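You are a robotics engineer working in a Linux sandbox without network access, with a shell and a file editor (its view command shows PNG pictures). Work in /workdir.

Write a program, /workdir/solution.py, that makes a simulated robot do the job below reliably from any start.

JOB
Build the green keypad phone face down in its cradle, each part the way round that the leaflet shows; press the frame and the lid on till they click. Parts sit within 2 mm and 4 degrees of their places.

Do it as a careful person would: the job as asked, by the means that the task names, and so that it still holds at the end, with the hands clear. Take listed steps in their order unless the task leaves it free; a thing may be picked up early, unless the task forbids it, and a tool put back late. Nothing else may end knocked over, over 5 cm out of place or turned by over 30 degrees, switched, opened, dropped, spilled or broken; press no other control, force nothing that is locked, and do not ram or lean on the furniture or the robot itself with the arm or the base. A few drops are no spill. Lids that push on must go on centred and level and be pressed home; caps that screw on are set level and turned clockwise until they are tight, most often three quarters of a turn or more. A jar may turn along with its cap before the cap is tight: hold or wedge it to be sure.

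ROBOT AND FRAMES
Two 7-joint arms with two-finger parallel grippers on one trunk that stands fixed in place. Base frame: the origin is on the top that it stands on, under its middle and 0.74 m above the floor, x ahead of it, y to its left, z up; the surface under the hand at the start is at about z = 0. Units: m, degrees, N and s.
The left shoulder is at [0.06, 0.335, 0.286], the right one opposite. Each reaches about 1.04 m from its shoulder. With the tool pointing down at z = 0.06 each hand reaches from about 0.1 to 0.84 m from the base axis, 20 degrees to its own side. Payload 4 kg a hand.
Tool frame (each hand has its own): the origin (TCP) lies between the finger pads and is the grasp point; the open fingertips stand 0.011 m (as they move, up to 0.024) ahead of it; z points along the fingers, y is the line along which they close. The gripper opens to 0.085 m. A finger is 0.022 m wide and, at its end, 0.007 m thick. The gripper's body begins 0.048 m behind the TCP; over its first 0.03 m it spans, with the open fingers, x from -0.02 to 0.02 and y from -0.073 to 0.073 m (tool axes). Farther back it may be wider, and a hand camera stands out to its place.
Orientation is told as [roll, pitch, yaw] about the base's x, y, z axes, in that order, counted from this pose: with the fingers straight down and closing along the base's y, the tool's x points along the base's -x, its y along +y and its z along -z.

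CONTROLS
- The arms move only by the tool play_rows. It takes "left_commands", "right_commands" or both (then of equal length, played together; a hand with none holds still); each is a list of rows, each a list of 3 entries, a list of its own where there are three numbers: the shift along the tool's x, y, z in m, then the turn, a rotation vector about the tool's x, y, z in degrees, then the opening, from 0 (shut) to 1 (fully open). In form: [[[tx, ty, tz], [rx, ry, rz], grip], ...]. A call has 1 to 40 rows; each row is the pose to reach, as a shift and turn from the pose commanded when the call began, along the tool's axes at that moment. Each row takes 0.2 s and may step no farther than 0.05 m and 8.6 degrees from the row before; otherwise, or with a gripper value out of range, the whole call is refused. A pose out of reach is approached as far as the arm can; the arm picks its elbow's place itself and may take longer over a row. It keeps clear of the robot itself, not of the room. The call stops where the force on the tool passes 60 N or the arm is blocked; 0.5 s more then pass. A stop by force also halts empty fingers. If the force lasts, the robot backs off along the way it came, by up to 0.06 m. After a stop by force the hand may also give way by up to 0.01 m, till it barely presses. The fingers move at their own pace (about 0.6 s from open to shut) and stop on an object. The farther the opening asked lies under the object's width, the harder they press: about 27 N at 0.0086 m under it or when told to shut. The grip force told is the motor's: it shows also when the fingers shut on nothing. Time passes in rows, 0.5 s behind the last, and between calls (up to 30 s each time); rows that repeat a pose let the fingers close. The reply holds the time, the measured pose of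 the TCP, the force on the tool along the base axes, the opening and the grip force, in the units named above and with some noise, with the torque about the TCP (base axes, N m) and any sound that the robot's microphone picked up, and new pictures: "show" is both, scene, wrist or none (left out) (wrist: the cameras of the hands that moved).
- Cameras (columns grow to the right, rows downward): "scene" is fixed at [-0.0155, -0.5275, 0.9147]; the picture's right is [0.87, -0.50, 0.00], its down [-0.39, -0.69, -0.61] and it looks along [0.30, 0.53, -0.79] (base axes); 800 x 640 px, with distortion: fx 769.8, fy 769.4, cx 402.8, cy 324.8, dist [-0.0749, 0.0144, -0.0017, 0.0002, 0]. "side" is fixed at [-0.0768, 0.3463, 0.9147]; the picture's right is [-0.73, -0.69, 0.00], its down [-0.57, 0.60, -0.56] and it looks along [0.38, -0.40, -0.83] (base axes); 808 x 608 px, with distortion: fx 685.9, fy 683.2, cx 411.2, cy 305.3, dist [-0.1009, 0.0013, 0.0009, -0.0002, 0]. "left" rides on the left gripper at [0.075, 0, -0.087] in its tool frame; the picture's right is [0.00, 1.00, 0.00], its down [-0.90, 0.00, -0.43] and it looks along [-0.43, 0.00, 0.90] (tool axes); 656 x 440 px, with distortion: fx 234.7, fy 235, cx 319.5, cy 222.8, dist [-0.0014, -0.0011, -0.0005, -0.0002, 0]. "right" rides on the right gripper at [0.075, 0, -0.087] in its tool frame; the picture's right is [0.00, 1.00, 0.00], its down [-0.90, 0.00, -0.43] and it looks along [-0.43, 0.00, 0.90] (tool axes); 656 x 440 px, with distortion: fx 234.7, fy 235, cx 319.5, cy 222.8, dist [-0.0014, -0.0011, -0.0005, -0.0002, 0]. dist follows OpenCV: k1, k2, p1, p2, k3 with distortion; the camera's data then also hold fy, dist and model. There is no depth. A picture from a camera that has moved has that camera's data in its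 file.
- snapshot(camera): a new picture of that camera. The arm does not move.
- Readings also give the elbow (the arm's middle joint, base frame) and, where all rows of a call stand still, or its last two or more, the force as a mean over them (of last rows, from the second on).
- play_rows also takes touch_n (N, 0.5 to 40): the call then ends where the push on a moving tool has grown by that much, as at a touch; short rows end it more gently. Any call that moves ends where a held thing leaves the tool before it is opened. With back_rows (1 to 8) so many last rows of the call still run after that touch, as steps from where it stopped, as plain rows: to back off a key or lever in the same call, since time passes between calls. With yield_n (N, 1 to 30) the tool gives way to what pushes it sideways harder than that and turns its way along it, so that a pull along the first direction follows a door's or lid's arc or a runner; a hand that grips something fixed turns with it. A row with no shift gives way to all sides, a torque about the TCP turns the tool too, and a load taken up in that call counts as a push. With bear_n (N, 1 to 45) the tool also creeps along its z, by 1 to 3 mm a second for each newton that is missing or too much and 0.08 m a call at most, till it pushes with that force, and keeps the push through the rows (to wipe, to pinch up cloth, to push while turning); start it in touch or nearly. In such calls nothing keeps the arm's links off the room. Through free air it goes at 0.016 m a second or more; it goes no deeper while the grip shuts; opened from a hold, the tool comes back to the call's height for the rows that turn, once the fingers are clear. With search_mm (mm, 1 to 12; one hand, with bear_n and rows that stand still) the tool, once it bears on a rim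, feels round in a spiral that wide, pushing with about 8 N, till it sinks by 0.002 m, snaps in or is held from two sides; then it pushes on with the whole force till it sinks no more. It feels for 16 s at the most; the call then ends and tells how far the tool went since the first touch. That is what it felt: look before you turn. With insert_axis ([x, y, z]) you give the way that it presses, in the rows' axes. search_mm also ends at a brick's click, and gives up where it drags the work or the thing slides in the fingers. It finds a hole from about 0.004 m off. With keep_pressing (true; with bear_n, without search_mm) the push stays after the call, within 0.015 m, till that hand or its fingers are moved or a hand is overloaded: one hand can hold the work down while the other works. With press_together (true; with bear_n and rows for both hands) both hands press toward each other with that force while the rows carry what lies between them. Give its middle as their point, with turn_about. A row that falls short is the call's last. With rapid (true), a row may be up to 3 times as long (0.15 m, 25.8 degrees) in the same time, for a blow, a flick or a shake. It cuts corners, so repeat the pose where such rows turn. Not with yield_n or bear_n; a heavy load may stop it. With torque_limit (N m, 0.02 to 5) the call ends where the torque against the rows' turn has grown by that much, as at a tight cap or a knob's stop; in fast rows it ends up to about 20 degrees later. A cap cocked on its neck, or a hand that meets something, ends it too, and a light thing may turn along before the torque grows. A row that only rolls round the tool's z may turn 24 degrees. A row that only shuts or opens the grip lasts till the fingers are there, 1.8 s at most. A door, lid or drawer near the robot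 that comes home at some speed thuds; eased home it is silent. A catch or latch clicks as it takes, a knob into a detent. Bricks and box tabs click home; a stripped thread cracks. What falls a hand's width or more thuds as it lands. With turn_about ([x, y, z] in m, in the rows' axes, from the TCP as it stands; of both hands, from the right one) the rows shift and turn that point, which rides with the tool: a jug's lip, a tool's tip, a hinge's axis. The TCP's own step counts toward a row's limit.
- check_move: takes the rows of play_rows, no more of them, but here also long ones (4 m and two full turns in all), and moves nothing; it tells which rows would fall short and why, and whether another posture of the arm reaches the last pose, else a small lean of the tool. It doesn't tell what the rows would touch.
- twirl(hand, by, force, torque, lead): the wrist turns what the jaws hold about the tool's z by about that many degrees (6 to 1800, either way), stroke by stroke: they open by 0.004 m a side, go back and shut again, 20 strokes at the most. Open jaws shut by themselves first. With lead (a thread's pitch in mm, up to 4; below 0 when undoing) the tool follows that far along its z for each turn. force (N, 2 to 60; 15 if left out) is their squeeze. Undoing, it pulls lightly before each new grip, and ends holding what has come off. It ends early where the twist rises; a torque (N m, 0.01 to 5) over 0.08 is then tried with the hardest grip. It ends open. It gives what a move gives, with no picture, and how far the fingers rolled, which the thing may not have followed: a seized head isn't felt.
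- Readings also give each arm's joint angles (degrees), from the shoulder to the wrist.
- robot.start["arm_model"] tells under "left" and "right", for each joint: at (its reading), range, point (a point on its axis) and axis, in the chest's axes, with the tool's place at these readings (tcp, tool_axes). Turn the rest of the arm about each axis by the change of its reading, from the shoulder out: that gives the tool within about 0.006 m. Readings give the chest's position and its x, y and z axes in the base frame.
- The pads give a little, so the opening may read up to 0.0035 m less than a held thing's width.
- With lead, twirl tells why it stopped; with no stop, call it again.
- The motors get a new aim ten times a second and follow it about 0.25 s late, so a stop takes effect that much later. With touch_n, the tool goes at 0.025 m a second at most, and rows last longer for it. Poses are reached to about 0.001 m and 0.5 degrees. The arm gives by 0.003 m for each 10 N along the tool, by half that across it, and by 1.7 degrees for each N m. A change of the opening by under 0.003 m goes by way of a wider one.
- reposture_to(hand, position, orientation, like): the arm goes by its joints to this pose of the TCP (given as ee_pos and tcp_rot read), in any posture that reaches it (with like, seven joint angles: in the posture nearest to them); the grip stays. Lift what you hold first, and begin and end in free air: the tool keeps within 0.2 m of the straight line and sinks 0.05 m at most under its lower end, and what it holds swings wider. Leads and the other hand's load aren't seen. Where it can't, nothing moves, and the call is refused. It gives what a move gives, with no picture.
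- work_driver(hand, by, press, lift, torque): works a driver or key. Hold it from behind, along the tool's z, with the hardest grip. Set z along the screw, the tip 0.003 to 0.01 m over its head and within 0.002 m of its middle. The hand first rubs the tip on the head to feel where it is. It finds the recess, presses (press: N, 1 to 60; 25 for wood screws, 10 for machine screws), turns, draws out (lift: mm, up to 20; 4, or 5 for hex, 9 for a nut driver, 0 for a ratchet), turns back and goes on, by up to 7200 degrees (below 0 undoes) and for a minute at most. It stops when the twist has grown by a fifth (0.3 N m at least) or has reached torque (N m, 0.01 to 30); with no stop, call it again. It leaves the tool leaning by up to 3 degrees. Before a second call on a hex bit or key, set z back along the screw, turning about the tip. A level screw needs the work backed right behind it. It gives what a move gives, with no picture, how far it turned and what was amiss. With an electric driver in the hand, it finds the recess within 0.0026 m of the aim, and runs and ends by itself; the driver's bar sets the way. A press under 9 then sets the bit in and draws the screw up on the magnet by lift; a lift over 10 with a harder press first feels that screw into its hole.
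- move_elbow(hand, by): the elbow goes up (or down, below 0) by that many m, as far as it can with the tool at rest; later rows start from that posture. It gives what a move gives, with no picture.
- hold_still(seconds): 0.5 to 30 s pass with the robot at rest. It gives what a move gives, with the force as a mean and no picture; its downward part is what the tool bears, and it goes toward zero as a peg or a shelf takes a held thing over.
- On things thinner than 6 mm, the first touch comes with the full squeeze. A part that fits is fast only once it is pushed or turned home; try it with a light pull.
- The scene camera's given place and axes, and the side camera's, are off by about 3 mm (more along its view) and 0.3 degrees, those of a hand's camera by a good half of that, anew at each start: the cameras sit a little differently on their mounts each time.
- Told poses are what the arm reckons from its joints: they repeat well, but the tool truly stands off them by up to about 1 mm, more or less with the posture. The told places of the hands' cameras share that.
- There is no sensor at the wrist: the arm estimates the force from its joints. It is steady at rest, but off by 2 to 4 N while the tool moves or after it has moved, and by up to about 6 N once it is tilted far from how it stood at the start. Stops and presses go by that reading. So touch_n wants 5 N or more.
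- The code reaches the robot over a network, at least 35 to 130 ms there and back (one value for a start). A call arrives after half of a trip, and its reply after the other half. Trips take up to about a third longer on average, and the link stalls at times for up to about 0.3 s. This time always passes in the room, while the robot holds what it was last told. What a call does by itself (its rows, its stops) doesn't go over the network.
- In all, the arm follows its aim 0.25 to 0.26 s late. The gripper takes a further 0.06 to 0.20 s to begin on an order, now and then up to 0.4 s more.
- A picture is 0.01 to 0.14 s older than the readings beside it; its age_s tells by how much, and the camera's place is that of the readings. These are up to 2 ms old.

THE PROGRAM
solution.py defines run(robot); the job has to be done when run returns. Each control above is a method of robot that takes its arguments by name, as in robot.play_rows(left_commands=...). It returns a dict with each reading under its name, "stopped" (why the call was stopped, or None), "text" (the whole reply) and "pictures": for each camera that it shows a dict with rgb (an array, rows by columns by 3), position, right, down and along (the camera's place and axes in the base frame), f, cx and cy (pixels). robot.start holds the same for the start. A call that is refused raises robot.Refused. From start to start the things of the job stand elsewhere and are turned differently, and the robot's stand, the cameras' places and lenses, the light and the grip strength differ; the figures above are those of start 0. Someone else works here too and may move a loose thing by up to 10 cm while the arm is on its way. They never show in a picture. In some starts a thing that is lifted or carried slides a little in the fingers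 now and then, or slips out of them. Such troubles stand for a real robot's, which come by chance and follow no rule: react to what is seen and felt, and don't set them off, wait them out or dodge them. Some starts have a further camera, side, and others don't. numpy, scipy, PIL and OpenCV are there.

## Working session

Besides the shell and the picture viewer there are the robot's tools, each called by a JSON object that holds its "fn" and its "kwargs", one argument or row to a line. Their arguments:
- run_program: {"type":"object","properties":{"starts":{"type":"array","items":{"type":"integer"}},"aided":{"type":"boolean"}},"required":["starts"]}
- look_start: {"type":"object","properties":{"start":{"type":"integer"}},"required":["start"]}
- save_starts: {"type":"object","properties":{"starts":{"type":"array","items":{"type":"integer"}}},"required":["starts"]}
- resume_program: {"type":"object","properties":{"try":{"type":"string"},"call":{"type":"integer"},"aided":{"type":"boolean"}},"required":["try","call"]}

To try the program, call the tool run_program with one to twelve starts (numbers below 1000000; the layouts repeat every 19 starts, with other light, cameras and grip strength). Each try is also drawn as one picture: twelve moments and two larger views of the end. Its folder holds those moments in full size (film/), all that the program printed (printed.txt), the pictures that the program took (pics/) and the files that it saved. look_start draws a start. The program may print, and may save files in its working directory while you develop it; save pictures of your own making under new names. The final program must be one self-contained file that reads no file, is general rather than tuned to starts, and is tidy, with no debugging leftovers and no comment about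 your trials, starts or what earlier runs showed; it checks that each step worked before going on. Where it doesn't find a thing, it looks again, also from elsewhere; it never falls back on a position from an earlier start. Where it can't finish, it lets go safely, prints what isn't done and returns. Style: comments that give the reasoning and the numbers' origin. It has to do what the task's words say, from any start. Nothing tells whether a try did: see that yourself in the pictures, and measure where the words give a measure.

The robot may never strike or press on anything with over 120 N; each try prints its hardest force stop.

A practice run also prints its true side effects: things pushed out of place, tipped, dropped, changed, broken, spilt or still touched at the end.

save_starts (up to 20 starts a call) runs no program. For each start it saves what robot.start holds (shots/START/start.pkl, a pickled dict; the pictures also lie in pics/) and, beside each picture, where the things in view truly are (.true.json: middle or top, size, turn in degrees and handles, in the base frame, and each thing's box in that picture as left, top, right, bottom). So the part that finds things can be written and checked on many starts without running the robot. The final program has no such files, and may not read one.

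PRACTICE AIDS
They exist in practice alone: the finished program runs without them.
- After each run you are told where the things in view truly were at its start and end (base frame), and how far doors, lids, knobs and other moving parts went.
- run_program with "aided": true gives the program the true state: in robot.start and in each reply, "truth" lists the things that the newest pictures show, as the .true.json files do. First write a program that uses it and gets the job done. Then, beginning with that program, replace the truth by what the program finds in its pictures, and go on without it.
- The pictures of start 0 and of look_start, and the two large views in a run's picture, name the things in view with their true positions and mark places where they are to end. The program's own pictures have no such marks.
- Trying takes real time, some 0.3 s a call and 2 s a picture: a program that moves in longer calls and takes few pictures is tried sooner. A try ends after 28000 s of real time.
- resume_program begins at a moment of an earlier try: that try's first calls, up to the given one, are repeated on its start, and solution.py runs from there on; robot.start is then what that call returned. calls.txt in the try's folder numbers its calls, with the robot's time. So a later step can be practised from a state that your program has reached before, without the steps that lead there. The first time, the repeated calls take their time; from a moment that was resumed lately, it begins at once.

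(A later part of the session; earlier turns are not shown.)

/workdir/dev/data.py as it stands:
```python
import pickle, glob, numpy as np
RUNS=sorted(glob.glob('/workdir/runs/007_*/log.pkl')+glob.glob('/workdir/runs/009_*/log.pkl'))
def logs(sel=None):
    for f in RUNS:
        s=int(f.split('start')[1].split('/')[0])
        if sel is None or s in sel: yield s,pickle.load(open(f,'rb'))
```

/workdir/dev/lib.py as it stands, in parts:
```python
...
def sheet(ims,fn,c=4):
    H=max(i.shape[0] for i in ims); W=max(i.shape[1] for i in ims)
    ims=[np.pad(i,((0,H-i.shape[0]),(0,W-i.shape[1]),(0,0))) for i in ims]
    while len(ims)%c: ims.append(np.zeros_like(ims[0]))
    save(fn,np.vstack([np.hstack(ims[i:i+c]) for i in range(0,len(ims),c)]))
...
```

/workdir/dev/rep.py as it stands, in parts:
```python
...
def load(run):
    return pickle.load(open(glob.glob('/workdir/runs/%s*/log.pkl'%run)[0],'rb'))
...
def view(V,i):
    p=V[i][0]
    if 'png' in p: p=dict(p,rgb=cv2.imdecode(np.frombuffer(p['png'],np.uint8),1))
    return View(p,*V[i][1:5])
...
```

```bash
cd /workdir; cat src/40_arm.py
```

```text
# ------------------------------------------------------------------ the arms

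DOWN = turn(y=180)               # the tool with its fingers straight down
PAD_HALF_WIDTH = 11.0
CARRY_HEIGHT = 38.0              # of fingertips and load: the open phone, the tallest thing on the way, is 30 mm high
UPPER_ARM, FOREARM, WRIST_TO_TCP = 421.0, 314.0, 310.0   # distances between the joints of arm_model
SHOULDER = {"left": np.array([60.0, 335.0, 286.0]), "right": np.array([60.0, -335.0, 286.0])}
OUTWARD = {"left": 1.0, "right": -1.0}

# Balls (x, y, z, radius; tool frame) that cover fingers, knuckles, body, wrist and cameras.
HAND_BALLS = np.array([
    [0, 0, 12, 15], [0, 38, 2, 16], [0, -38, 2, 16], [0, 40, -22, 22], [0, -40, -22, 22], [0, 45, -60, 28],
    [0, -45, -60, 28], [0, 0, -95, 45], [0, 0, -145, 45], [0, 0, -200, 46], [0, 0, -255, 46], [0, 0, -310, 50],
    [78, 0, -98, 30], [55, 25, -170, 30], [55, -25, -170, 30], [-50, 0, -120, 28]], float)
# Capsules (end, end, radius) round the two arm bases and the trunk's foot, plate and pole. They include the distance
# at which the robot stops by itself.
ROBOT_BODY = [((60, 332, 0), (60, 332, 290), 57), ((60, -332, 0), (60, -332, 290), 57), ((0, 0, 0), (0, 0, 20), 52),
              ((-90, 0, 95), (50, 0, 95), 35), ((0, 0, 100), (-170, 0, 900), 20)]
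# The other arm's upper arm, as it stands when it is parked.
PARKED = {"left": (SHOULDER["right"], (130, -458, 680), 52), "right": (SHOULDER["left"], (130, 458, 680), 52)}
NO_LOAD = np.zeros((0, 3))


def tips_height(pose, opening, load=NO_LOAD):
    """The height of the lowest corner of the fingertips, and of a load (points in the tool's frame)."""
    tips = corners((-PAD_HALF_WIDTH, PAD_HALF_WIDTH), (-opening / 2, opening / 2), (tip_reach(opening),))
    return apply(pose, np.vstack([tips, load]))[:, 2].min()


def posture(side, pose, swivel):
    """Span from shoulder to wrist, bend and twist of the wrist, and balls that cover hand and forearm.

    swivel is how far the elbow leans outward from its highest place."""
    wrist = apply(pose, [0, 0, -WRIST_TO_TCP])
    span = norm(wrist - SHOULDER[side])
    line = (wrist - SHOULDER[side]) / span
    foot = np.clip((UPPER_ARM ** 2 - FOREARM ** 2 + span ** 2) / (2 * span), 0, UPPER_ARM - 1)
    up = np.array([0, 0, 1.0]) - line * line[2]
    up /= norm(up)
    lean = np.radians(swivel)
    off_line = up * np.cos(lean) + np.cross(up, line) * OUTWARD[side] * np.sin(lean)
    elbow = SHOULDER[side] + foot * line + np.sqrt(UPPER_ARM ** 2 - foot ** 2) * off_line
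    forearm = (wrist - elbow) / norm(wrist - elbow)
    tool_y, tool_z = pose[:3, 1], pose[:3, 2]
    hinge = np.cross(tool_z, forearm)
    bend = np.degrees(np.arctan2(norm(hinge), forearm @ tool_z))
    twist = np.degrees(np.arctan2(np.cross(hinge, tool_y) @ tool_z, hinge @ tool_y))
    centres = np.vstack([apply(pose, HAND_BALLS[:, :3]), np.linspace(elbow, wrist, 5)])
    return span, bend, twist, centres, np.r_[HAND_BALLS[:, 3], [48.0] * 5]


def straight(start, goal, step, turn_step=8.0, extra_turns=0):
    """Poses from start to goal: a straight line, the heading turning evenly (by extra full turns if asked)."""
    swing = wrap(heading(goal) - heading(start))
    rest = rotvec(between(turn(z=swing) @ start, goal))
    swing += 360 * extra_turns
    way = goal[:3, 3] - start[:3, 3]
    count = int(np.ceil(max(1, norm(way) / step, (abs(swing) + norm(rest)) / turn_step)))
    poses = []
    for share in np.arange(1, count + 1) / count:
        pose = turn(z=swing * share) @ start @ turn(*(rest * share))
        pose[:3, 3] = start[:3, 3] + way * share
        poses.append(pose)
    return poses


def arc(side, start, goal, extra_turns=0):
    """Like straight, but the wrist swings round the shoulder, so that it never comes nearer than at the ends."""
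    def wrist_spot(pose):
        x, y, _ = apply(pose, [0, 0, -WRIST_TO_TCP]) - SHOULDER[side]
        return complex(x, y)

    first, last = np.log(wrist_spot(start)), np.log(wrist_spot(goal))
    for step in (36.0, 28.0, 20.0, 12.0):
        poses = straight(start, goal, step, step * 2 / 9, extra_turns)
        for index, pose in enumerate(poses, 1):
            offset = np.exp(first + (last - first) * index / len(poses)) - wrist_spot(pose)
            pose[:2, 3] += offset.real, offset.imag
        if max(norm(b[:3, 3] - a[:3, 3]) for a, b in zip([start] + poses, poses)) < 45:   # a row may step 50 mm
            break
    return poses


def upright(pose):
    """The pose with the same wrist spot, heading and height whose fingers point straight down."""
    x, y, _ = apply(pose, [0, 0, -WRIST_TO_TCP])
    return shift(x, y, pose[2, 3]) @ turn(z=heading(pose)) @ DOWN


class Room:
    """What the arms must keep off: the robot's own body and the leaflet."""

    def __init__(self):
        # The leaflet's foot is the line x = a + b y. Until it is seen it is taken to stand close.
        self.leaflet_foot = (450.0, 0.0)

    def clearance(self, side, centres, radii):
        gaps = []
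        for start, end, radius in ROBOT_BODY + [PARKED[side]]:
            start, axis = np.array(start, float), np.subtract(end, start)
            share = np.clip((centres - start) @ axis / (axis @ axis), 0, 1)
            gaps.append(np.linalg.norm(centres - start - share[:, None] * axis, axis=1) - radius)
        # The leaflet's face leans back by 30 degrees.
        a, b = self.leaflet_foot
        gaps.append((a + b * centres[:, 1] - centres[:, 0]) * 0.866 + centres[:, 2] * 0.5)
        return float((np.array(gaps) - radii).min())

    def margin(self, side, pose, load=NO_LOAD, twist_limit=165):
        """The least spare (mm or degrees) to any limit of the arm or to an obstacle; below 0 the pose is barred."""
        best = -np.inf
        for swivel in (10, 30):
            span, bend, twist, centres, radii = posture(side, pose, swivel)
            # Things on the table are up to 25 mm high; only the fingers (the first five balls) go down among them.
            over_table = (centres[:, 2] - radii)[5:].min() - 25
            clear = self.clearance(side, np.vstack([centres, apply(pose, load)]), np.r_[radii, np.zeros(len(load))]) - 5
            # The elbow's range of 2 to 145 degrees allows spans of 243 to 735 mm.
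            joints = span - 250, 724 - span, 2 * (110 - bend), 2 * (bend - 6), 2 * (twist_limit - abs(twist))
            best = max(best, min(over_table, clear, *joints))
        return best

    def routes(self, side, start, goal, twist, opening, load=NO_LOAD, height=CARRY_HEIGHT):
        """A few ways, each with its margin: first the clear ones, the plainest ahead, then those that are tight.
        Fingertips and load cross at the height asked, or else at one that clears the table."""
        def raised(pose, z):
            return shift(z=max(0.0, z - tips_height(pose, opening, load))) @ pose

        def at_hub(y):   # open space in front of the trunk, where the hand can turn
            return lambda pose: shift(330, y * OUTWARD[side], pose[2, 3]) @ turn(z=heading(pose)) @ DOWN

        def margin(poses):   # the twist on the way depends on where the elbow is, which the robot knows better
            return min(self.margin(side, pose, load, np.inf) for pose in poses)

        tight, enough = [], min(margin([start, goal]) - 3, 10)
        heights = dict.fromkeys((height, 150.0, CARRY_HEIGHT))
        for z, hubs, uprightly in itertools.product(heights, ([], [at_hub(30)], [at_hub(-170)]), (0, 1)):
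            ends = [start, raised(start, z)], [goal, raised(goal, z)]
            for detour, end in itertools.product([upright] * uprightly + hubs, ends):
                end.append(raised(detour(end[-1]), z))
            stops = ends[0] + ends[1][::-1]
            ways = []
            for extra in (0, 1, -1):
                poses = [pose for index, (a, b) in enumerate(zip(stops, stops[1:]), 1) if not np.allclose(a, b)
                         for pose in arc(side, a, b, extra * (index == len(ends[0])))] or [goal]
                twists = np.unwrap([twist] + [posture(side, pose, 20)[2] for pose in poses], period=360)
                ways.append((abs(twists[-1]), poses))
            # The last joint cannot pass +-175 degrees, so only one sense of turning ends inside its range.
            poses = min(ways, key=lambda way: way[0])[1]
            spare = margin(poses)
            if spare >= enough:
                yield poses, spare
            elif spare > min(enough, 0) - 12:   # the balls are about so much larger than the hand
                tight.append((poses, spare))
        yield from sorted(tight, key=lambda way: -way[1])


class Arm:
    def __init__(self, robot, side, room):
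        self.robot, self.side, self.room = robot, side, room
        self.mount, self.gain = TOLD_MOUNT, None  # the camera's true place and its colour balance, once measured
        self.parked = False
        self.opening = FULL_OPENING               # as asked
        self.heard = ""
        self.read(robot.start)
        self.aim = self.pose.copy()               # the commanded pose, from which rows count

    def read(self, reply):
        roll, pitch, yaw = reply[self.side + "_tcp_rot"]
        place = shift(*np.multiply(reply[self.side + "_ee_pos"], 1000))
        self.pose = place @ turn(z=yaw) @ turn(y=pitch) @ turn(x=roll) @ DOWN
        self.width = reply[self.side + "_gripper_width"] * 1000
        self.squeeze = reply[self.side + "_finger_force"]
        self.force = np.array(reply[self.side + "_force"])
        self.joints = reply[self.side + "_joint angles"]
        self.heard += str(reply.get("heard") or "")
        self.reply = reply

    def ask(self, control, **arguments):
        try:
            return control(**arguments)
        except self.robot.Refused as refusal:
            raise OutOfReach(f"the robot refused a move ({refusal})") from None

    def holds(self):
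        return self.squeeze > 3 and self.width > max(2, self.opening)

    def rows(self, poses):
        grip = float(np.clip(self.opening / FULL_OPENING, 0, 1))
        rows, turned = [], np.zeros(3)
        for step in (between(self.aim, pose) for pose in poses):
            # Past half a turn a rotation vector flips, which the robot would take for a swing the other way round.
            short = rotvec(step)
            turned = min(short, short * (1 - 360 / max(norm(short), 1e-6)), key=lambda either: norm(either - turned))
            rows.append([(step[:3, 3] / 1000).tolist(), turned.tolist(), grip])
        return {self.side + "_commands": rows}

    def reaches(self, poses):
        """Whether the robot expects to get through these poses. It checks 40 at the most, but they may be far apart."""
        fewer = poses[::-1][::len(poses) // 40 + 1][::-1]
        return "fall short" not in self.ask(self.robot.check_move, **self.rows(fewer))["text"]

    def send(self, poses, **options):
        self.read(self.ask(self.robot.play_rows, **self.rows(poses), show="none", **options))
        self.aim = self.pose.copy() if self.reply["stopped"] or "bear_n" in options else poses[-1]
        return self.reply["stopped"]

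    def misses(self, distance, angle):
        miss = between(self.aim, self.pose)
        return norm(miss[:3, 3]) > distance or norm(rotvec(miss)) > angle

    def play(self, poses):
        """Go through the poses in free air."""
        self.parked, loaded = False, self.holds()
        # The pose is checked every 18 rows, about a third of a turn.
        for first in range(0, len(poses), 18):
            stopped = self.send(poses[first:first + 18])
            if stopped or self.misses(20, 6):
                break
        if not stopped and self.misses(1.3, 0.8):   # after a fast swing the arm may still be catching up
            stopped = self.send([self.aim] * 2)
        if not stopped and self.misses(1.3, 0.8) and not self.misses(20, 6):
            # Rows are relative, so an aim that was taken from a reading drifts off on a long way.
            self.aim = self.pose.copy()
            stopped = self.send(straight(self.aim, poses[-1], 10) + poses[-1:])
        if loaded and not self.holds():
            raise Trouble("the part has slipped out of the fingers")
        if "left the tool" in str(stopped):   # fingers that were only pressed against something report that too
            nearest = min(range(len(poses)), key=lambda index: norm(between(self.pose, poses[index])[:3, 3]))
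            self.play(straight(self.aim, poses[nearest], 10) + poses[nearest + 1:])
        elif stopped or self.misses(4, 2.5):
            self.aim = self.pose.copy()
            raise OutOfReach(f"the {self.side} hand did not get to its pose ({stopped or 'the arm fell short'})")

    def feel(self, goal, step=1.0, force=6.0):
        """Go toward the goal until something is touched; tells whether it was. The force reading wanders by 4 N."""
        self.parked = False
        return bool(self.send(straight(self.aim, goal, step)[-40:], touch_n=force))

    def move(self, goal, step=30.0):
        self.play(straight(self.aim, goal, step))

    def rise(self, height, step=10.0):
        self.move(shift(z=height) @ self.aim, step)

    def settle(self, goal, tolerance=0.35):
        """Come down onto a pose until it is met closely. The joints stick, so the hand lands some 0.3 mm off and
        ignores small corrections: it has to lift and land anew."""
        for _ in range(5):
            over = shift(z=3) @ goal
            self.play(straight(self.aim, over, 10) + [over, goal, goal])
            miss = self.pose[:3, 3] - goal[:3, 3]
            if norm(miss * (1, 1, 0.7)) < tolerance:
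                return
            self.aim = shift(*miss / 2) @ self.aim   # part of a miss comes back each time

    def set_opening(self, opening):
        self.opening = opening
        self.send([self.aim] * 2)

    def freest(self, poses):
        """The first of these poses with 5 mm to spare, else the one with the most."""
        return max(poses, key=lambda pose: min(self.room.margin(self.side, pose), 5))

    def travel(self, goal, **options):
        """Take the first route that the robot expects to get through. Failing that the plainest is tried all the
        same: the arm may lag on the way and still arrive, and it keeps clear of the robot by itself."""
        twist, opening = self.joints[6] * OUTWARD[self.side], min(self.opening, self.width)
        doubtful = []
        for poses, _ in self.room.routes(self.side, self.aim, goal, twist, opening, **options):
            if self.reaches(poses):
                return self.play(poses)
            doubtful.append(poses)
        if not doubtful:
            raise OutOfReach(f"there is no way for the {self.side} hand to its pose")
        return self.play(doubtful[0])

    def contorted(self):
        """Whether shoulder or wrist is bent over backward; the joints beside them would then soon meet their ends."""
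        return self.joints[1] < 0 or self.joints[5] < 0

    def park(self):
        """Swing out to the side with the elbow up, which leaves the whole table to the other arm."""
        if self.parked:
            return
        place, yaw = np.array([150, 720 * OUTWARD[self.side], 200]), -103 * OUTWARD[self.side]
        try:
            self.travel(shift(*place) @ turn(z=yaw) @ DOWN, height=140)
        except OutOfReach:
            if tips_height(self.pose, self.width) < 100:   # too low to go on by the joints, where the tool may sink
                raise
        if self.contorted() or norm(self.pose[:3, 3] - place) > 5:
            self.read(self.ask(self.robot.reposture_to, hand=self.side, position=(place / 1000).tolist(),
                               orientation=[0, 0, yaw], like=[-77, 20, 0, 104, 0, 57, 0]))
            self.aim = self.pose.copy()
        self.read(self.ask(self.robot.move_elbow, hand=self.side, by=0.3))
        self.parked = True

    def snapshot(self):
        """A picture with the pose and the opening that it was taken at."""
        return self.robot.snapshot(camera=self.side)["pictures"][self.side], self.pose, self.width

    def look(self):
        return View(*self.snapshot(), self.mount, self.gain)

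    def calibrate(self, snapshots):
        """Colour balance and mount of the camera, from pictures of the mat with the fingers wide open."""
        self.gain = colour_gain([picture for picture, _, _ in snapshots])
        self.mount = find_mount([View(*snapshot, TOLD_MOUNT, self.gain) for snapshot in snapshots])
```

```bash
cd /workdir/dev; ls -lt | head -50; ls x_*; cat lib.py; sed -n 45,60p ../runs/047_start709/calls.txt; ls ../runs/047_start709/pics | head -5
```

```text
total 432
-rw-r--r-- 1 agent agent   819 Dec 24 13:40 p1.py
-rw-r--r-- 1 agent agent   938 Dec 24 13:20 o7.py
-rw-r--r-- 1 agent agent   983 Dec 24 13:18 o6.py
-rw-r--r-- 1 agent agent  1780 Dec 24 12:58 x_ear.py
-rw-r--r-- 1 agent agent   948 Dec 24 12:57 o5.py
-rw-r--r-- 1 agent agent   580 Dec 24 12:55 o4.py
-rw-r--r-- 1 agent agent  2712 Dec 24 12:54 o3.py
-rw-r--r-- 1 agent agent  1494 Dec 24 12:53 o2.py
-rw-r--r-- 1 agent agent   646 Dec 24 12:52 o1.py
-rw-r--r-- 1 agent agent 91228 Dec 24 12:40 solution_v5_final.py
-rw-r--r-- 1 agent agent   349 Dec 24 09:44 x_flip.py
-rw-r--r-- 1 agent agent  1785 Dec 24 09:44 e5.py
-rw-r--r-- 1 agent agent   464 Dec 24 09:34 w3.py
-rw-r--r-- 1 agent agent   572 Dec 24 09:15 e4.py
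-rw-r--r-- 1 agent agent   978 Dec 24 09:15 w2.py
-rw-r--r-- 1 agent agent   882 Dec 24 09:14 w1.py
-rw-r--r-- 1 agent agent  1709 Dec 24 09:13 rep.py
-rw-r--r-- 1 agent agent  2168 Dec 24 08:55 hook.py
-rw-r--r-- 1 agent agent  4041 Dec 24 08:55 e3.py
-rw-r--r-- 1 agent agent  3399 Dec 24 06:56 e2.py
-rw-r--r-- 1 agent agent   338 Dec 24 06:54 v3.py
-rw-r--r-- 1 agent agent   858 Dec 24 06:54 c2.py
-rw-r--r-- 1 agent agent   792 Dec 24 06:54 c1.py
-rw-r--r-- 1 agent agent  2107 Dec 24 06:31 e1.py
-rw-r--r-- 1 agent agent   214 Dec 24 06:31 v2.py
-rw-r--r-- 1 agent agent   564 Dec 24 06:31 v1.py
-rw-r--r-- 1 agent agent  2172 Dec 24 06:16 mc.py
-rw-r--r-- 1 agent agent  2550 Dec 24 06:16 r1.py
-rw-r--r-- 1 agent agent  1192 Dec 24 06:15 x_drop.py
-rw-r--r-- 1 agent agent   774 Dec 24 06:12 short.py
-rw-r--r-- 1 agent agent   601 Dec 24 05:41 salv.py
-rw-r--r-- 1 agent agent   387 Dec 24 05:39 slim.py
-rw-r--r-- 1 agent agent  1552 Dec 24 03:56 lint.py
-rw-r--r-- 1 agent agent  1789 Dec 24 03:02 q2.py
-rw-r--r-- 1 agent agent   272 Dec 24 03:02 ed.py
-rw-r--r-- 1 agent agent  1842 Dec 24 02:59 s1.py
-rw-r--r-- 1 agent agent  1095 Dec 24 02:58 r9.py
-rw-r--r-- 1 agent agent  1283 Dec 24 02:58 r8.py
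-rw-r--r-- 1 agent agent  1584 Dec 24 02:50 x_dragtest.py
-rw-r--r-- 1 agent agent  1594 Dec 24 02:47 r7.py
-rw-r--r-- 1 agent agent   904 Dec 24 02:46 r6.py
-rw-r--r-- 1 agent agent  1341 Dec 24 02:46 r5.py
-rw-r--r-- 1 agent agent  2688 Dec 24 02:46 lib.py
-rw-r--r-- 1 agent agent  1861 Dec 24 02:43 r4.py
-rw-r--r-- 1 agent agent   763 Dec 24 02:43 r3.py
-rw-r--r-- 1 agent agent  1343 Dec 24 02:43 r2.py
-rw-r--r-- 1 agent agent   951 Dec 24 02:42 mkset.py
-rw-r--r-- 1 agent agent   872 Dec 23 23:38 q6.py
-rw-r--r-- 1 agent agent   973 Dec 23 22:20 q5.py
x_dragtest.py
x_drop.py
x_ear.py
x_flip.py
x_grip.py
x_pocket.py
import sys,glob,pickle,time
sys.path.insert(0,'/workdir/dev')
src=''.join(open(f).read() for f in sorted(glob.glob('/workdir/src/*.py')))
open('/tmp/sol_all.py','w').write(src)
exec(compile(src,'/tmp/sol_all.py','exec'))
from data import logs
np.set_printoptions(precision=2,suppress=True,linewidth=200)
MODELS={'front shell':SHELL,'earpiece':EARPIECE,'small display':DISPLAY,'rubber keypad':KEYPAD,'logic board':LOGIC_BOARD,'middle frame':FRAME,'vibration motor':MOTOR,'square camera':CAMERA,'round loudspeaker':LOUDSPEAKER,'slim battery':BATTERY,'battery lid':LID}
def tpose(t): return shift(*(np.array(t['centre'])*1000-[0,0,t['size'][2]*500]))@turn(z=t['yaw']+90) if t['foot_top_z'][0]!=0.015 else shift(*np.array(t['centre'][:2])*1000,15)@turn(z=t['yaw']+90)
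def d6(a,b): d=between(a,b); return np.r_[d[:3,3],rotvec(d)]
def mkviews(log,mounts=True):
    g={s:colour_gain([l['pic'] for l in log if l['side']==s and l['tag'].startswith('survey')]) for s in ('left','right')}
    M={s:find_mount([View(l['pic'],l['pose'],l['w'],TOLD_MOUNT,g[s]) for l in log if l['side']==s and l['tag'].startswith('survey')]) if mounts else TOLD_MOUNT for s in g}
    for l in log: l['view']=View(l['pic'],l['pose'],l['w'],M[l['side']],g[l['side']]); l['mount']=M[l['side']]
    return log
def save(fn,im): cv2.imwrite(fn,np.ascontiguousarray(im[:,:,::-1]))
def sheet(ims,fn,c=4):
    H=max(i.shape[0] for i in ims); W=max(i.shape[1] for i in ims)
    ims=[np.pad(i,((0,H-i.shape[0]),(0,W-i.shape[1]),(0,0))) for i in ims]
    while len(ims)%c: ims.append(np.zeros_like(ims[0]))
    save(fn,np.vstack([np.hstack(ims[i:i+c]) for i in range(0,len(ims),c)]))
def draw(view,things,size=400,label='',centre=None,half=None):
    m,p=things[0]; px=view.project(apply(p,np.vstack([m.edges.top,m.edges.low])))
    px=np.clip(px,0,[656,440])
    c=(px.min(0)+px.max(0))/2 if centre is None else np.array(centre); h=half or np.ptp(px,axis=0).max()/2+10; k=size/(2*h)
    M=np.array([[k,0,size/2-k*c[0]],[0,k,size/2-k*c[1]]])
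    im=np.clip(255*(np.clip(view.image,0,255)/255)**0.75,0,255).astype(np.uint8)
    im=cv2.warpAffine(im,M,(size,size),flags=cv2.INTER_CUBIC)
    hid=cv2.warpAffine(view.hidden,M,(size,size),flags=cv2.INTER_NEAREST); im[cv2.morphologyEx(hid,cv2.MORPH_GRADIENT,np.ones((2,2),np.uint8))>0]=(255,0,255)
    for m,p in things:
        P,N,F,W,_=match_edges(m.edges,p,view,2); q=view.project(apply(p,P))
        for a,f,w,n in zip(q,F,W,N):
            ok=w>0.1 and abs((a-f)@n)<0.8
            cv2.circle(im,tuple(np.round((M[:,:2]@a+M[:,2])*16).astype(int)),14,(0,255,0) if ok else (255,0,0),-1,cv2.LINE_AA,4)
    cv2.putText(im,label,(3,14),0,0.45,(255,255,0),1,cv2.LINE_AA)
    return im
45 67.2 s play_rows
46 68.3 s play_rows
47 69.5 s play_rows
48 71.2 s play_rows
49 71.4 s snapshot
50 71.6 s check_move
51 73.5 s play_rows
52 74.9 s play_rows
53 75.7 s play_rows
54 75.8 s check_move
55 79.5 s play_rows
56 80.4 s play_rows
57 80.5 s snapshot
58 80.7 s check_move
59 82.2 s play_rows
60 82.3 s snapshot
000_left.json
000_left.png
000_right.json
000_right.png
000_scene.json
```

```bash
cd /workdir/dev; cat x_drop.py; cat x_dragtest.py; cat x_pocket.py | head -30; python - <<'E'
from rep import *
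L,V=load('047_start709')
ims=[]
for i in (27,28,29,33,34):
    v=view(V,i); ims.append(np.clip(255*(np.clip(v.image,0,255)/255)**0.7,0,255).astype(np.uint8))
for i in (17,):
    v=view(V,i); ims.append(np.clip(255*(np.clip(v.image,0,255)/255)**0.7,0,255).astype(np.uint8))
sheet(ims,'out/a.png',2)
E
ls out/a.png ../out/a.png
```

```text
# ---- experiment: drop every part once on its way
_place=Job.place; _install=Job.install; _done=set(); _rng=[None]
def _p(job,step,held):
    arm=job.arm
    if _rng[0] is None: _rng[0]=np.random.default_rng(int(abs(_rob.start['left_joint angles'][0])*10+abs(_rob.start['right_joint angles'][3])*1000))
    g=_rng[0]
    if step.part not in _done and DROP(step):
        _done.add(step.part)
        over=shift(z=step.rim+10)@job.seat(step)@np.linalg.inv(held)
        poses=next(job.room.routes(arm.side,arm.aim,over,arm.joints[6]*OUTWARD[arm.side],arm.width,apply(held,step.part.rim)))[0]; k=int(g.integers(max(1,len(poses)//4),len(poses)))
        arm.play(poses[:k])
        if step.part.small:
            p=shift(z=8)@arm.aim@turn(y=-g.uniform(20,45))
            if job.room.margin(arm.side,p)>0: arm.move(p)
        arm.set_opening(arm.width+5); arm.look()
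        job.note('drop',step.part,[],arm.pose@held,0,0)
        raise Trouble('dropped '+step.part.name)
    _place(job,step,held)
def _i(job,step):
    try: _install(job,step)
    except Trouble as t:
        print('GAVE UP',t)
        if step.part in (SHELL,FRAME): raise
Job.place=_p; Job.install=_i
DROP=lambda step:True

def _tp(m):
    n=next(k for k,v in _N.items() if v is m); t=_T[n]; return np.array(t['centre'])*1000,t['yaw'],t['tilt']
def _a(job):
    job.take_stock(); job.seat=lambda step: job.cradle@step.seat
    arm,spot=job.find_clearing(); print('clearing',spot[:3,3])
    for step in (STEPS[1],STEPS[8],STEPS[2],STEPS[10],STEPS[5]):
        part=step.part
        grip,pose=job.approach(step); arm=job.arm
        if part not in CLICKING:
            held=job.pick(step,grip,pose)
            pose=level(shift(*spot[:3,3])@turn(z=heading(pose)),0)
            g=pose@np.linalg.inv(held); arm.travel(shift(z=20)@g,68); arm.feel(shift(z=-5)@g); arm.set_opening(arm.width+6); arm.rise(30)
        arm.opening=0
        for force,d in ((4,(20,0)),(8,(-20,0))):
            arm.look(); c0=_tp(part)
            top=shift(c0[0][0],c0[0][1],c0[0][2]+part.height/2)@turn(z=heading(arm.aim))@DOWN@shift(z=-tip_reach(0))
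            arm.travel(shift(z=8)@top,0); arm.feel(shift(z=-12)@top,1.5)
            arm.send(straight(arm.aim,shift(*d)@arm.aim,2.5),bear_n=force); f=arm.force; z=arm.pose[2,3]-top[2,3]
            arm.rise(25); arm.look(); c1=_tp(part)
            print(part.name,force,c0,c1[0]-c0[0],c1[1:],f,'%.1f'%z)
        if part not in CLICKING:   # out of the way
            arm.rise(20); job.lying[part]=pose; grip,p=job.approach(step); held=job.pick(step,grip,p); arm=job.arm
            arm.travel(shift(z=12)@job.seat(STEPS[0])@shift(*{EARPIECE:(50,0),LOUDSPEAKER:(20,0),DISPLAY:(-30,0)}[part])@np.linalg.inv(held),68); arm.set_opening(arm.width+6); arm.rise(30)
Job.assemble=_a

# ---- experiment: push each seated part to the four sides of its pocket
_ms=Job.make_sure
def _ms2(self,step):
    _ms(self,step)
    if step.part in CLICKING: return
    keep=self.built.pop(step.part)
    for d in ((2.2,0),(-3.2,0),(1,2.2),(0,-3.2)):
        try:
            self.slide(step,np.eye(4),[np.array(d)/2,np.array(d),np.array(d)]); off=self.inspect(step)
        except Trouble as t: print('exp',t); self.let_go()
    self.slide(step,np.eye(4),[(0,0.5),(0,1),(0,1)])
    _ms(self,step)
Job.make_sure=_ms2
../out/a.pngls: cannot access 'out/a.png': No such file or directory
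```

View /workdir/out/a.png

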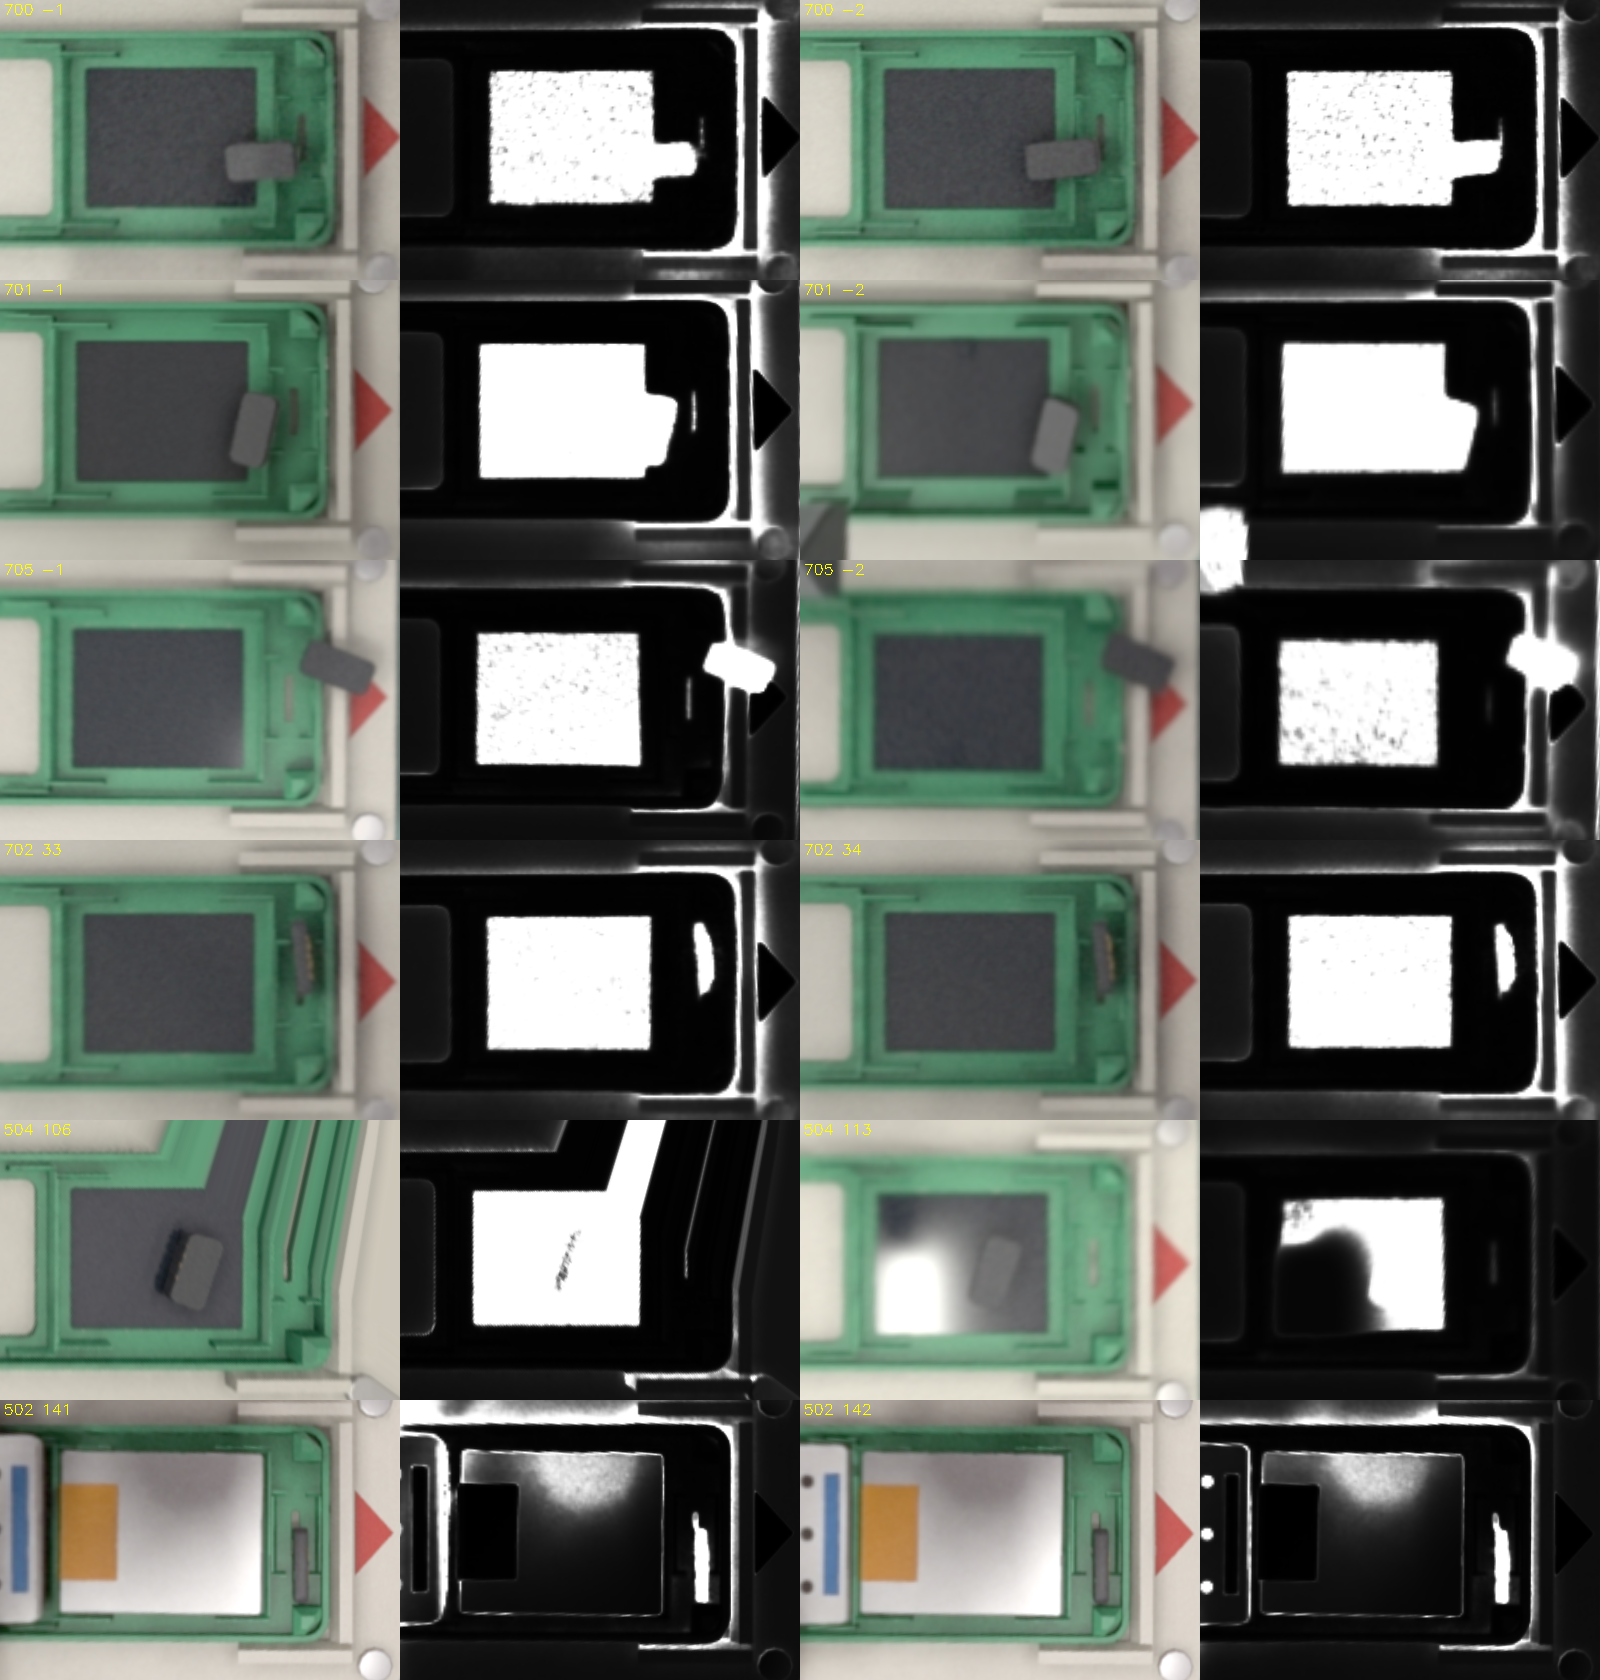

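```bash
cd /workdir; cat > dev/p2.py <<'E'
from rep import *
L,V=load(sys.argv[1])
ims=[]
for i in sys.argv[2:]:
    v=view(V,int(i)); ims.append(np.clip(255*(np.clip(v.image,0,255)/255)**0.7,0,255).astype(np.uint8))
sheet(ims,'/workdir/out/a.png',2)
E
python dev/p2.py 047_start709 27 28 29 33
```

```text
(no output)
```

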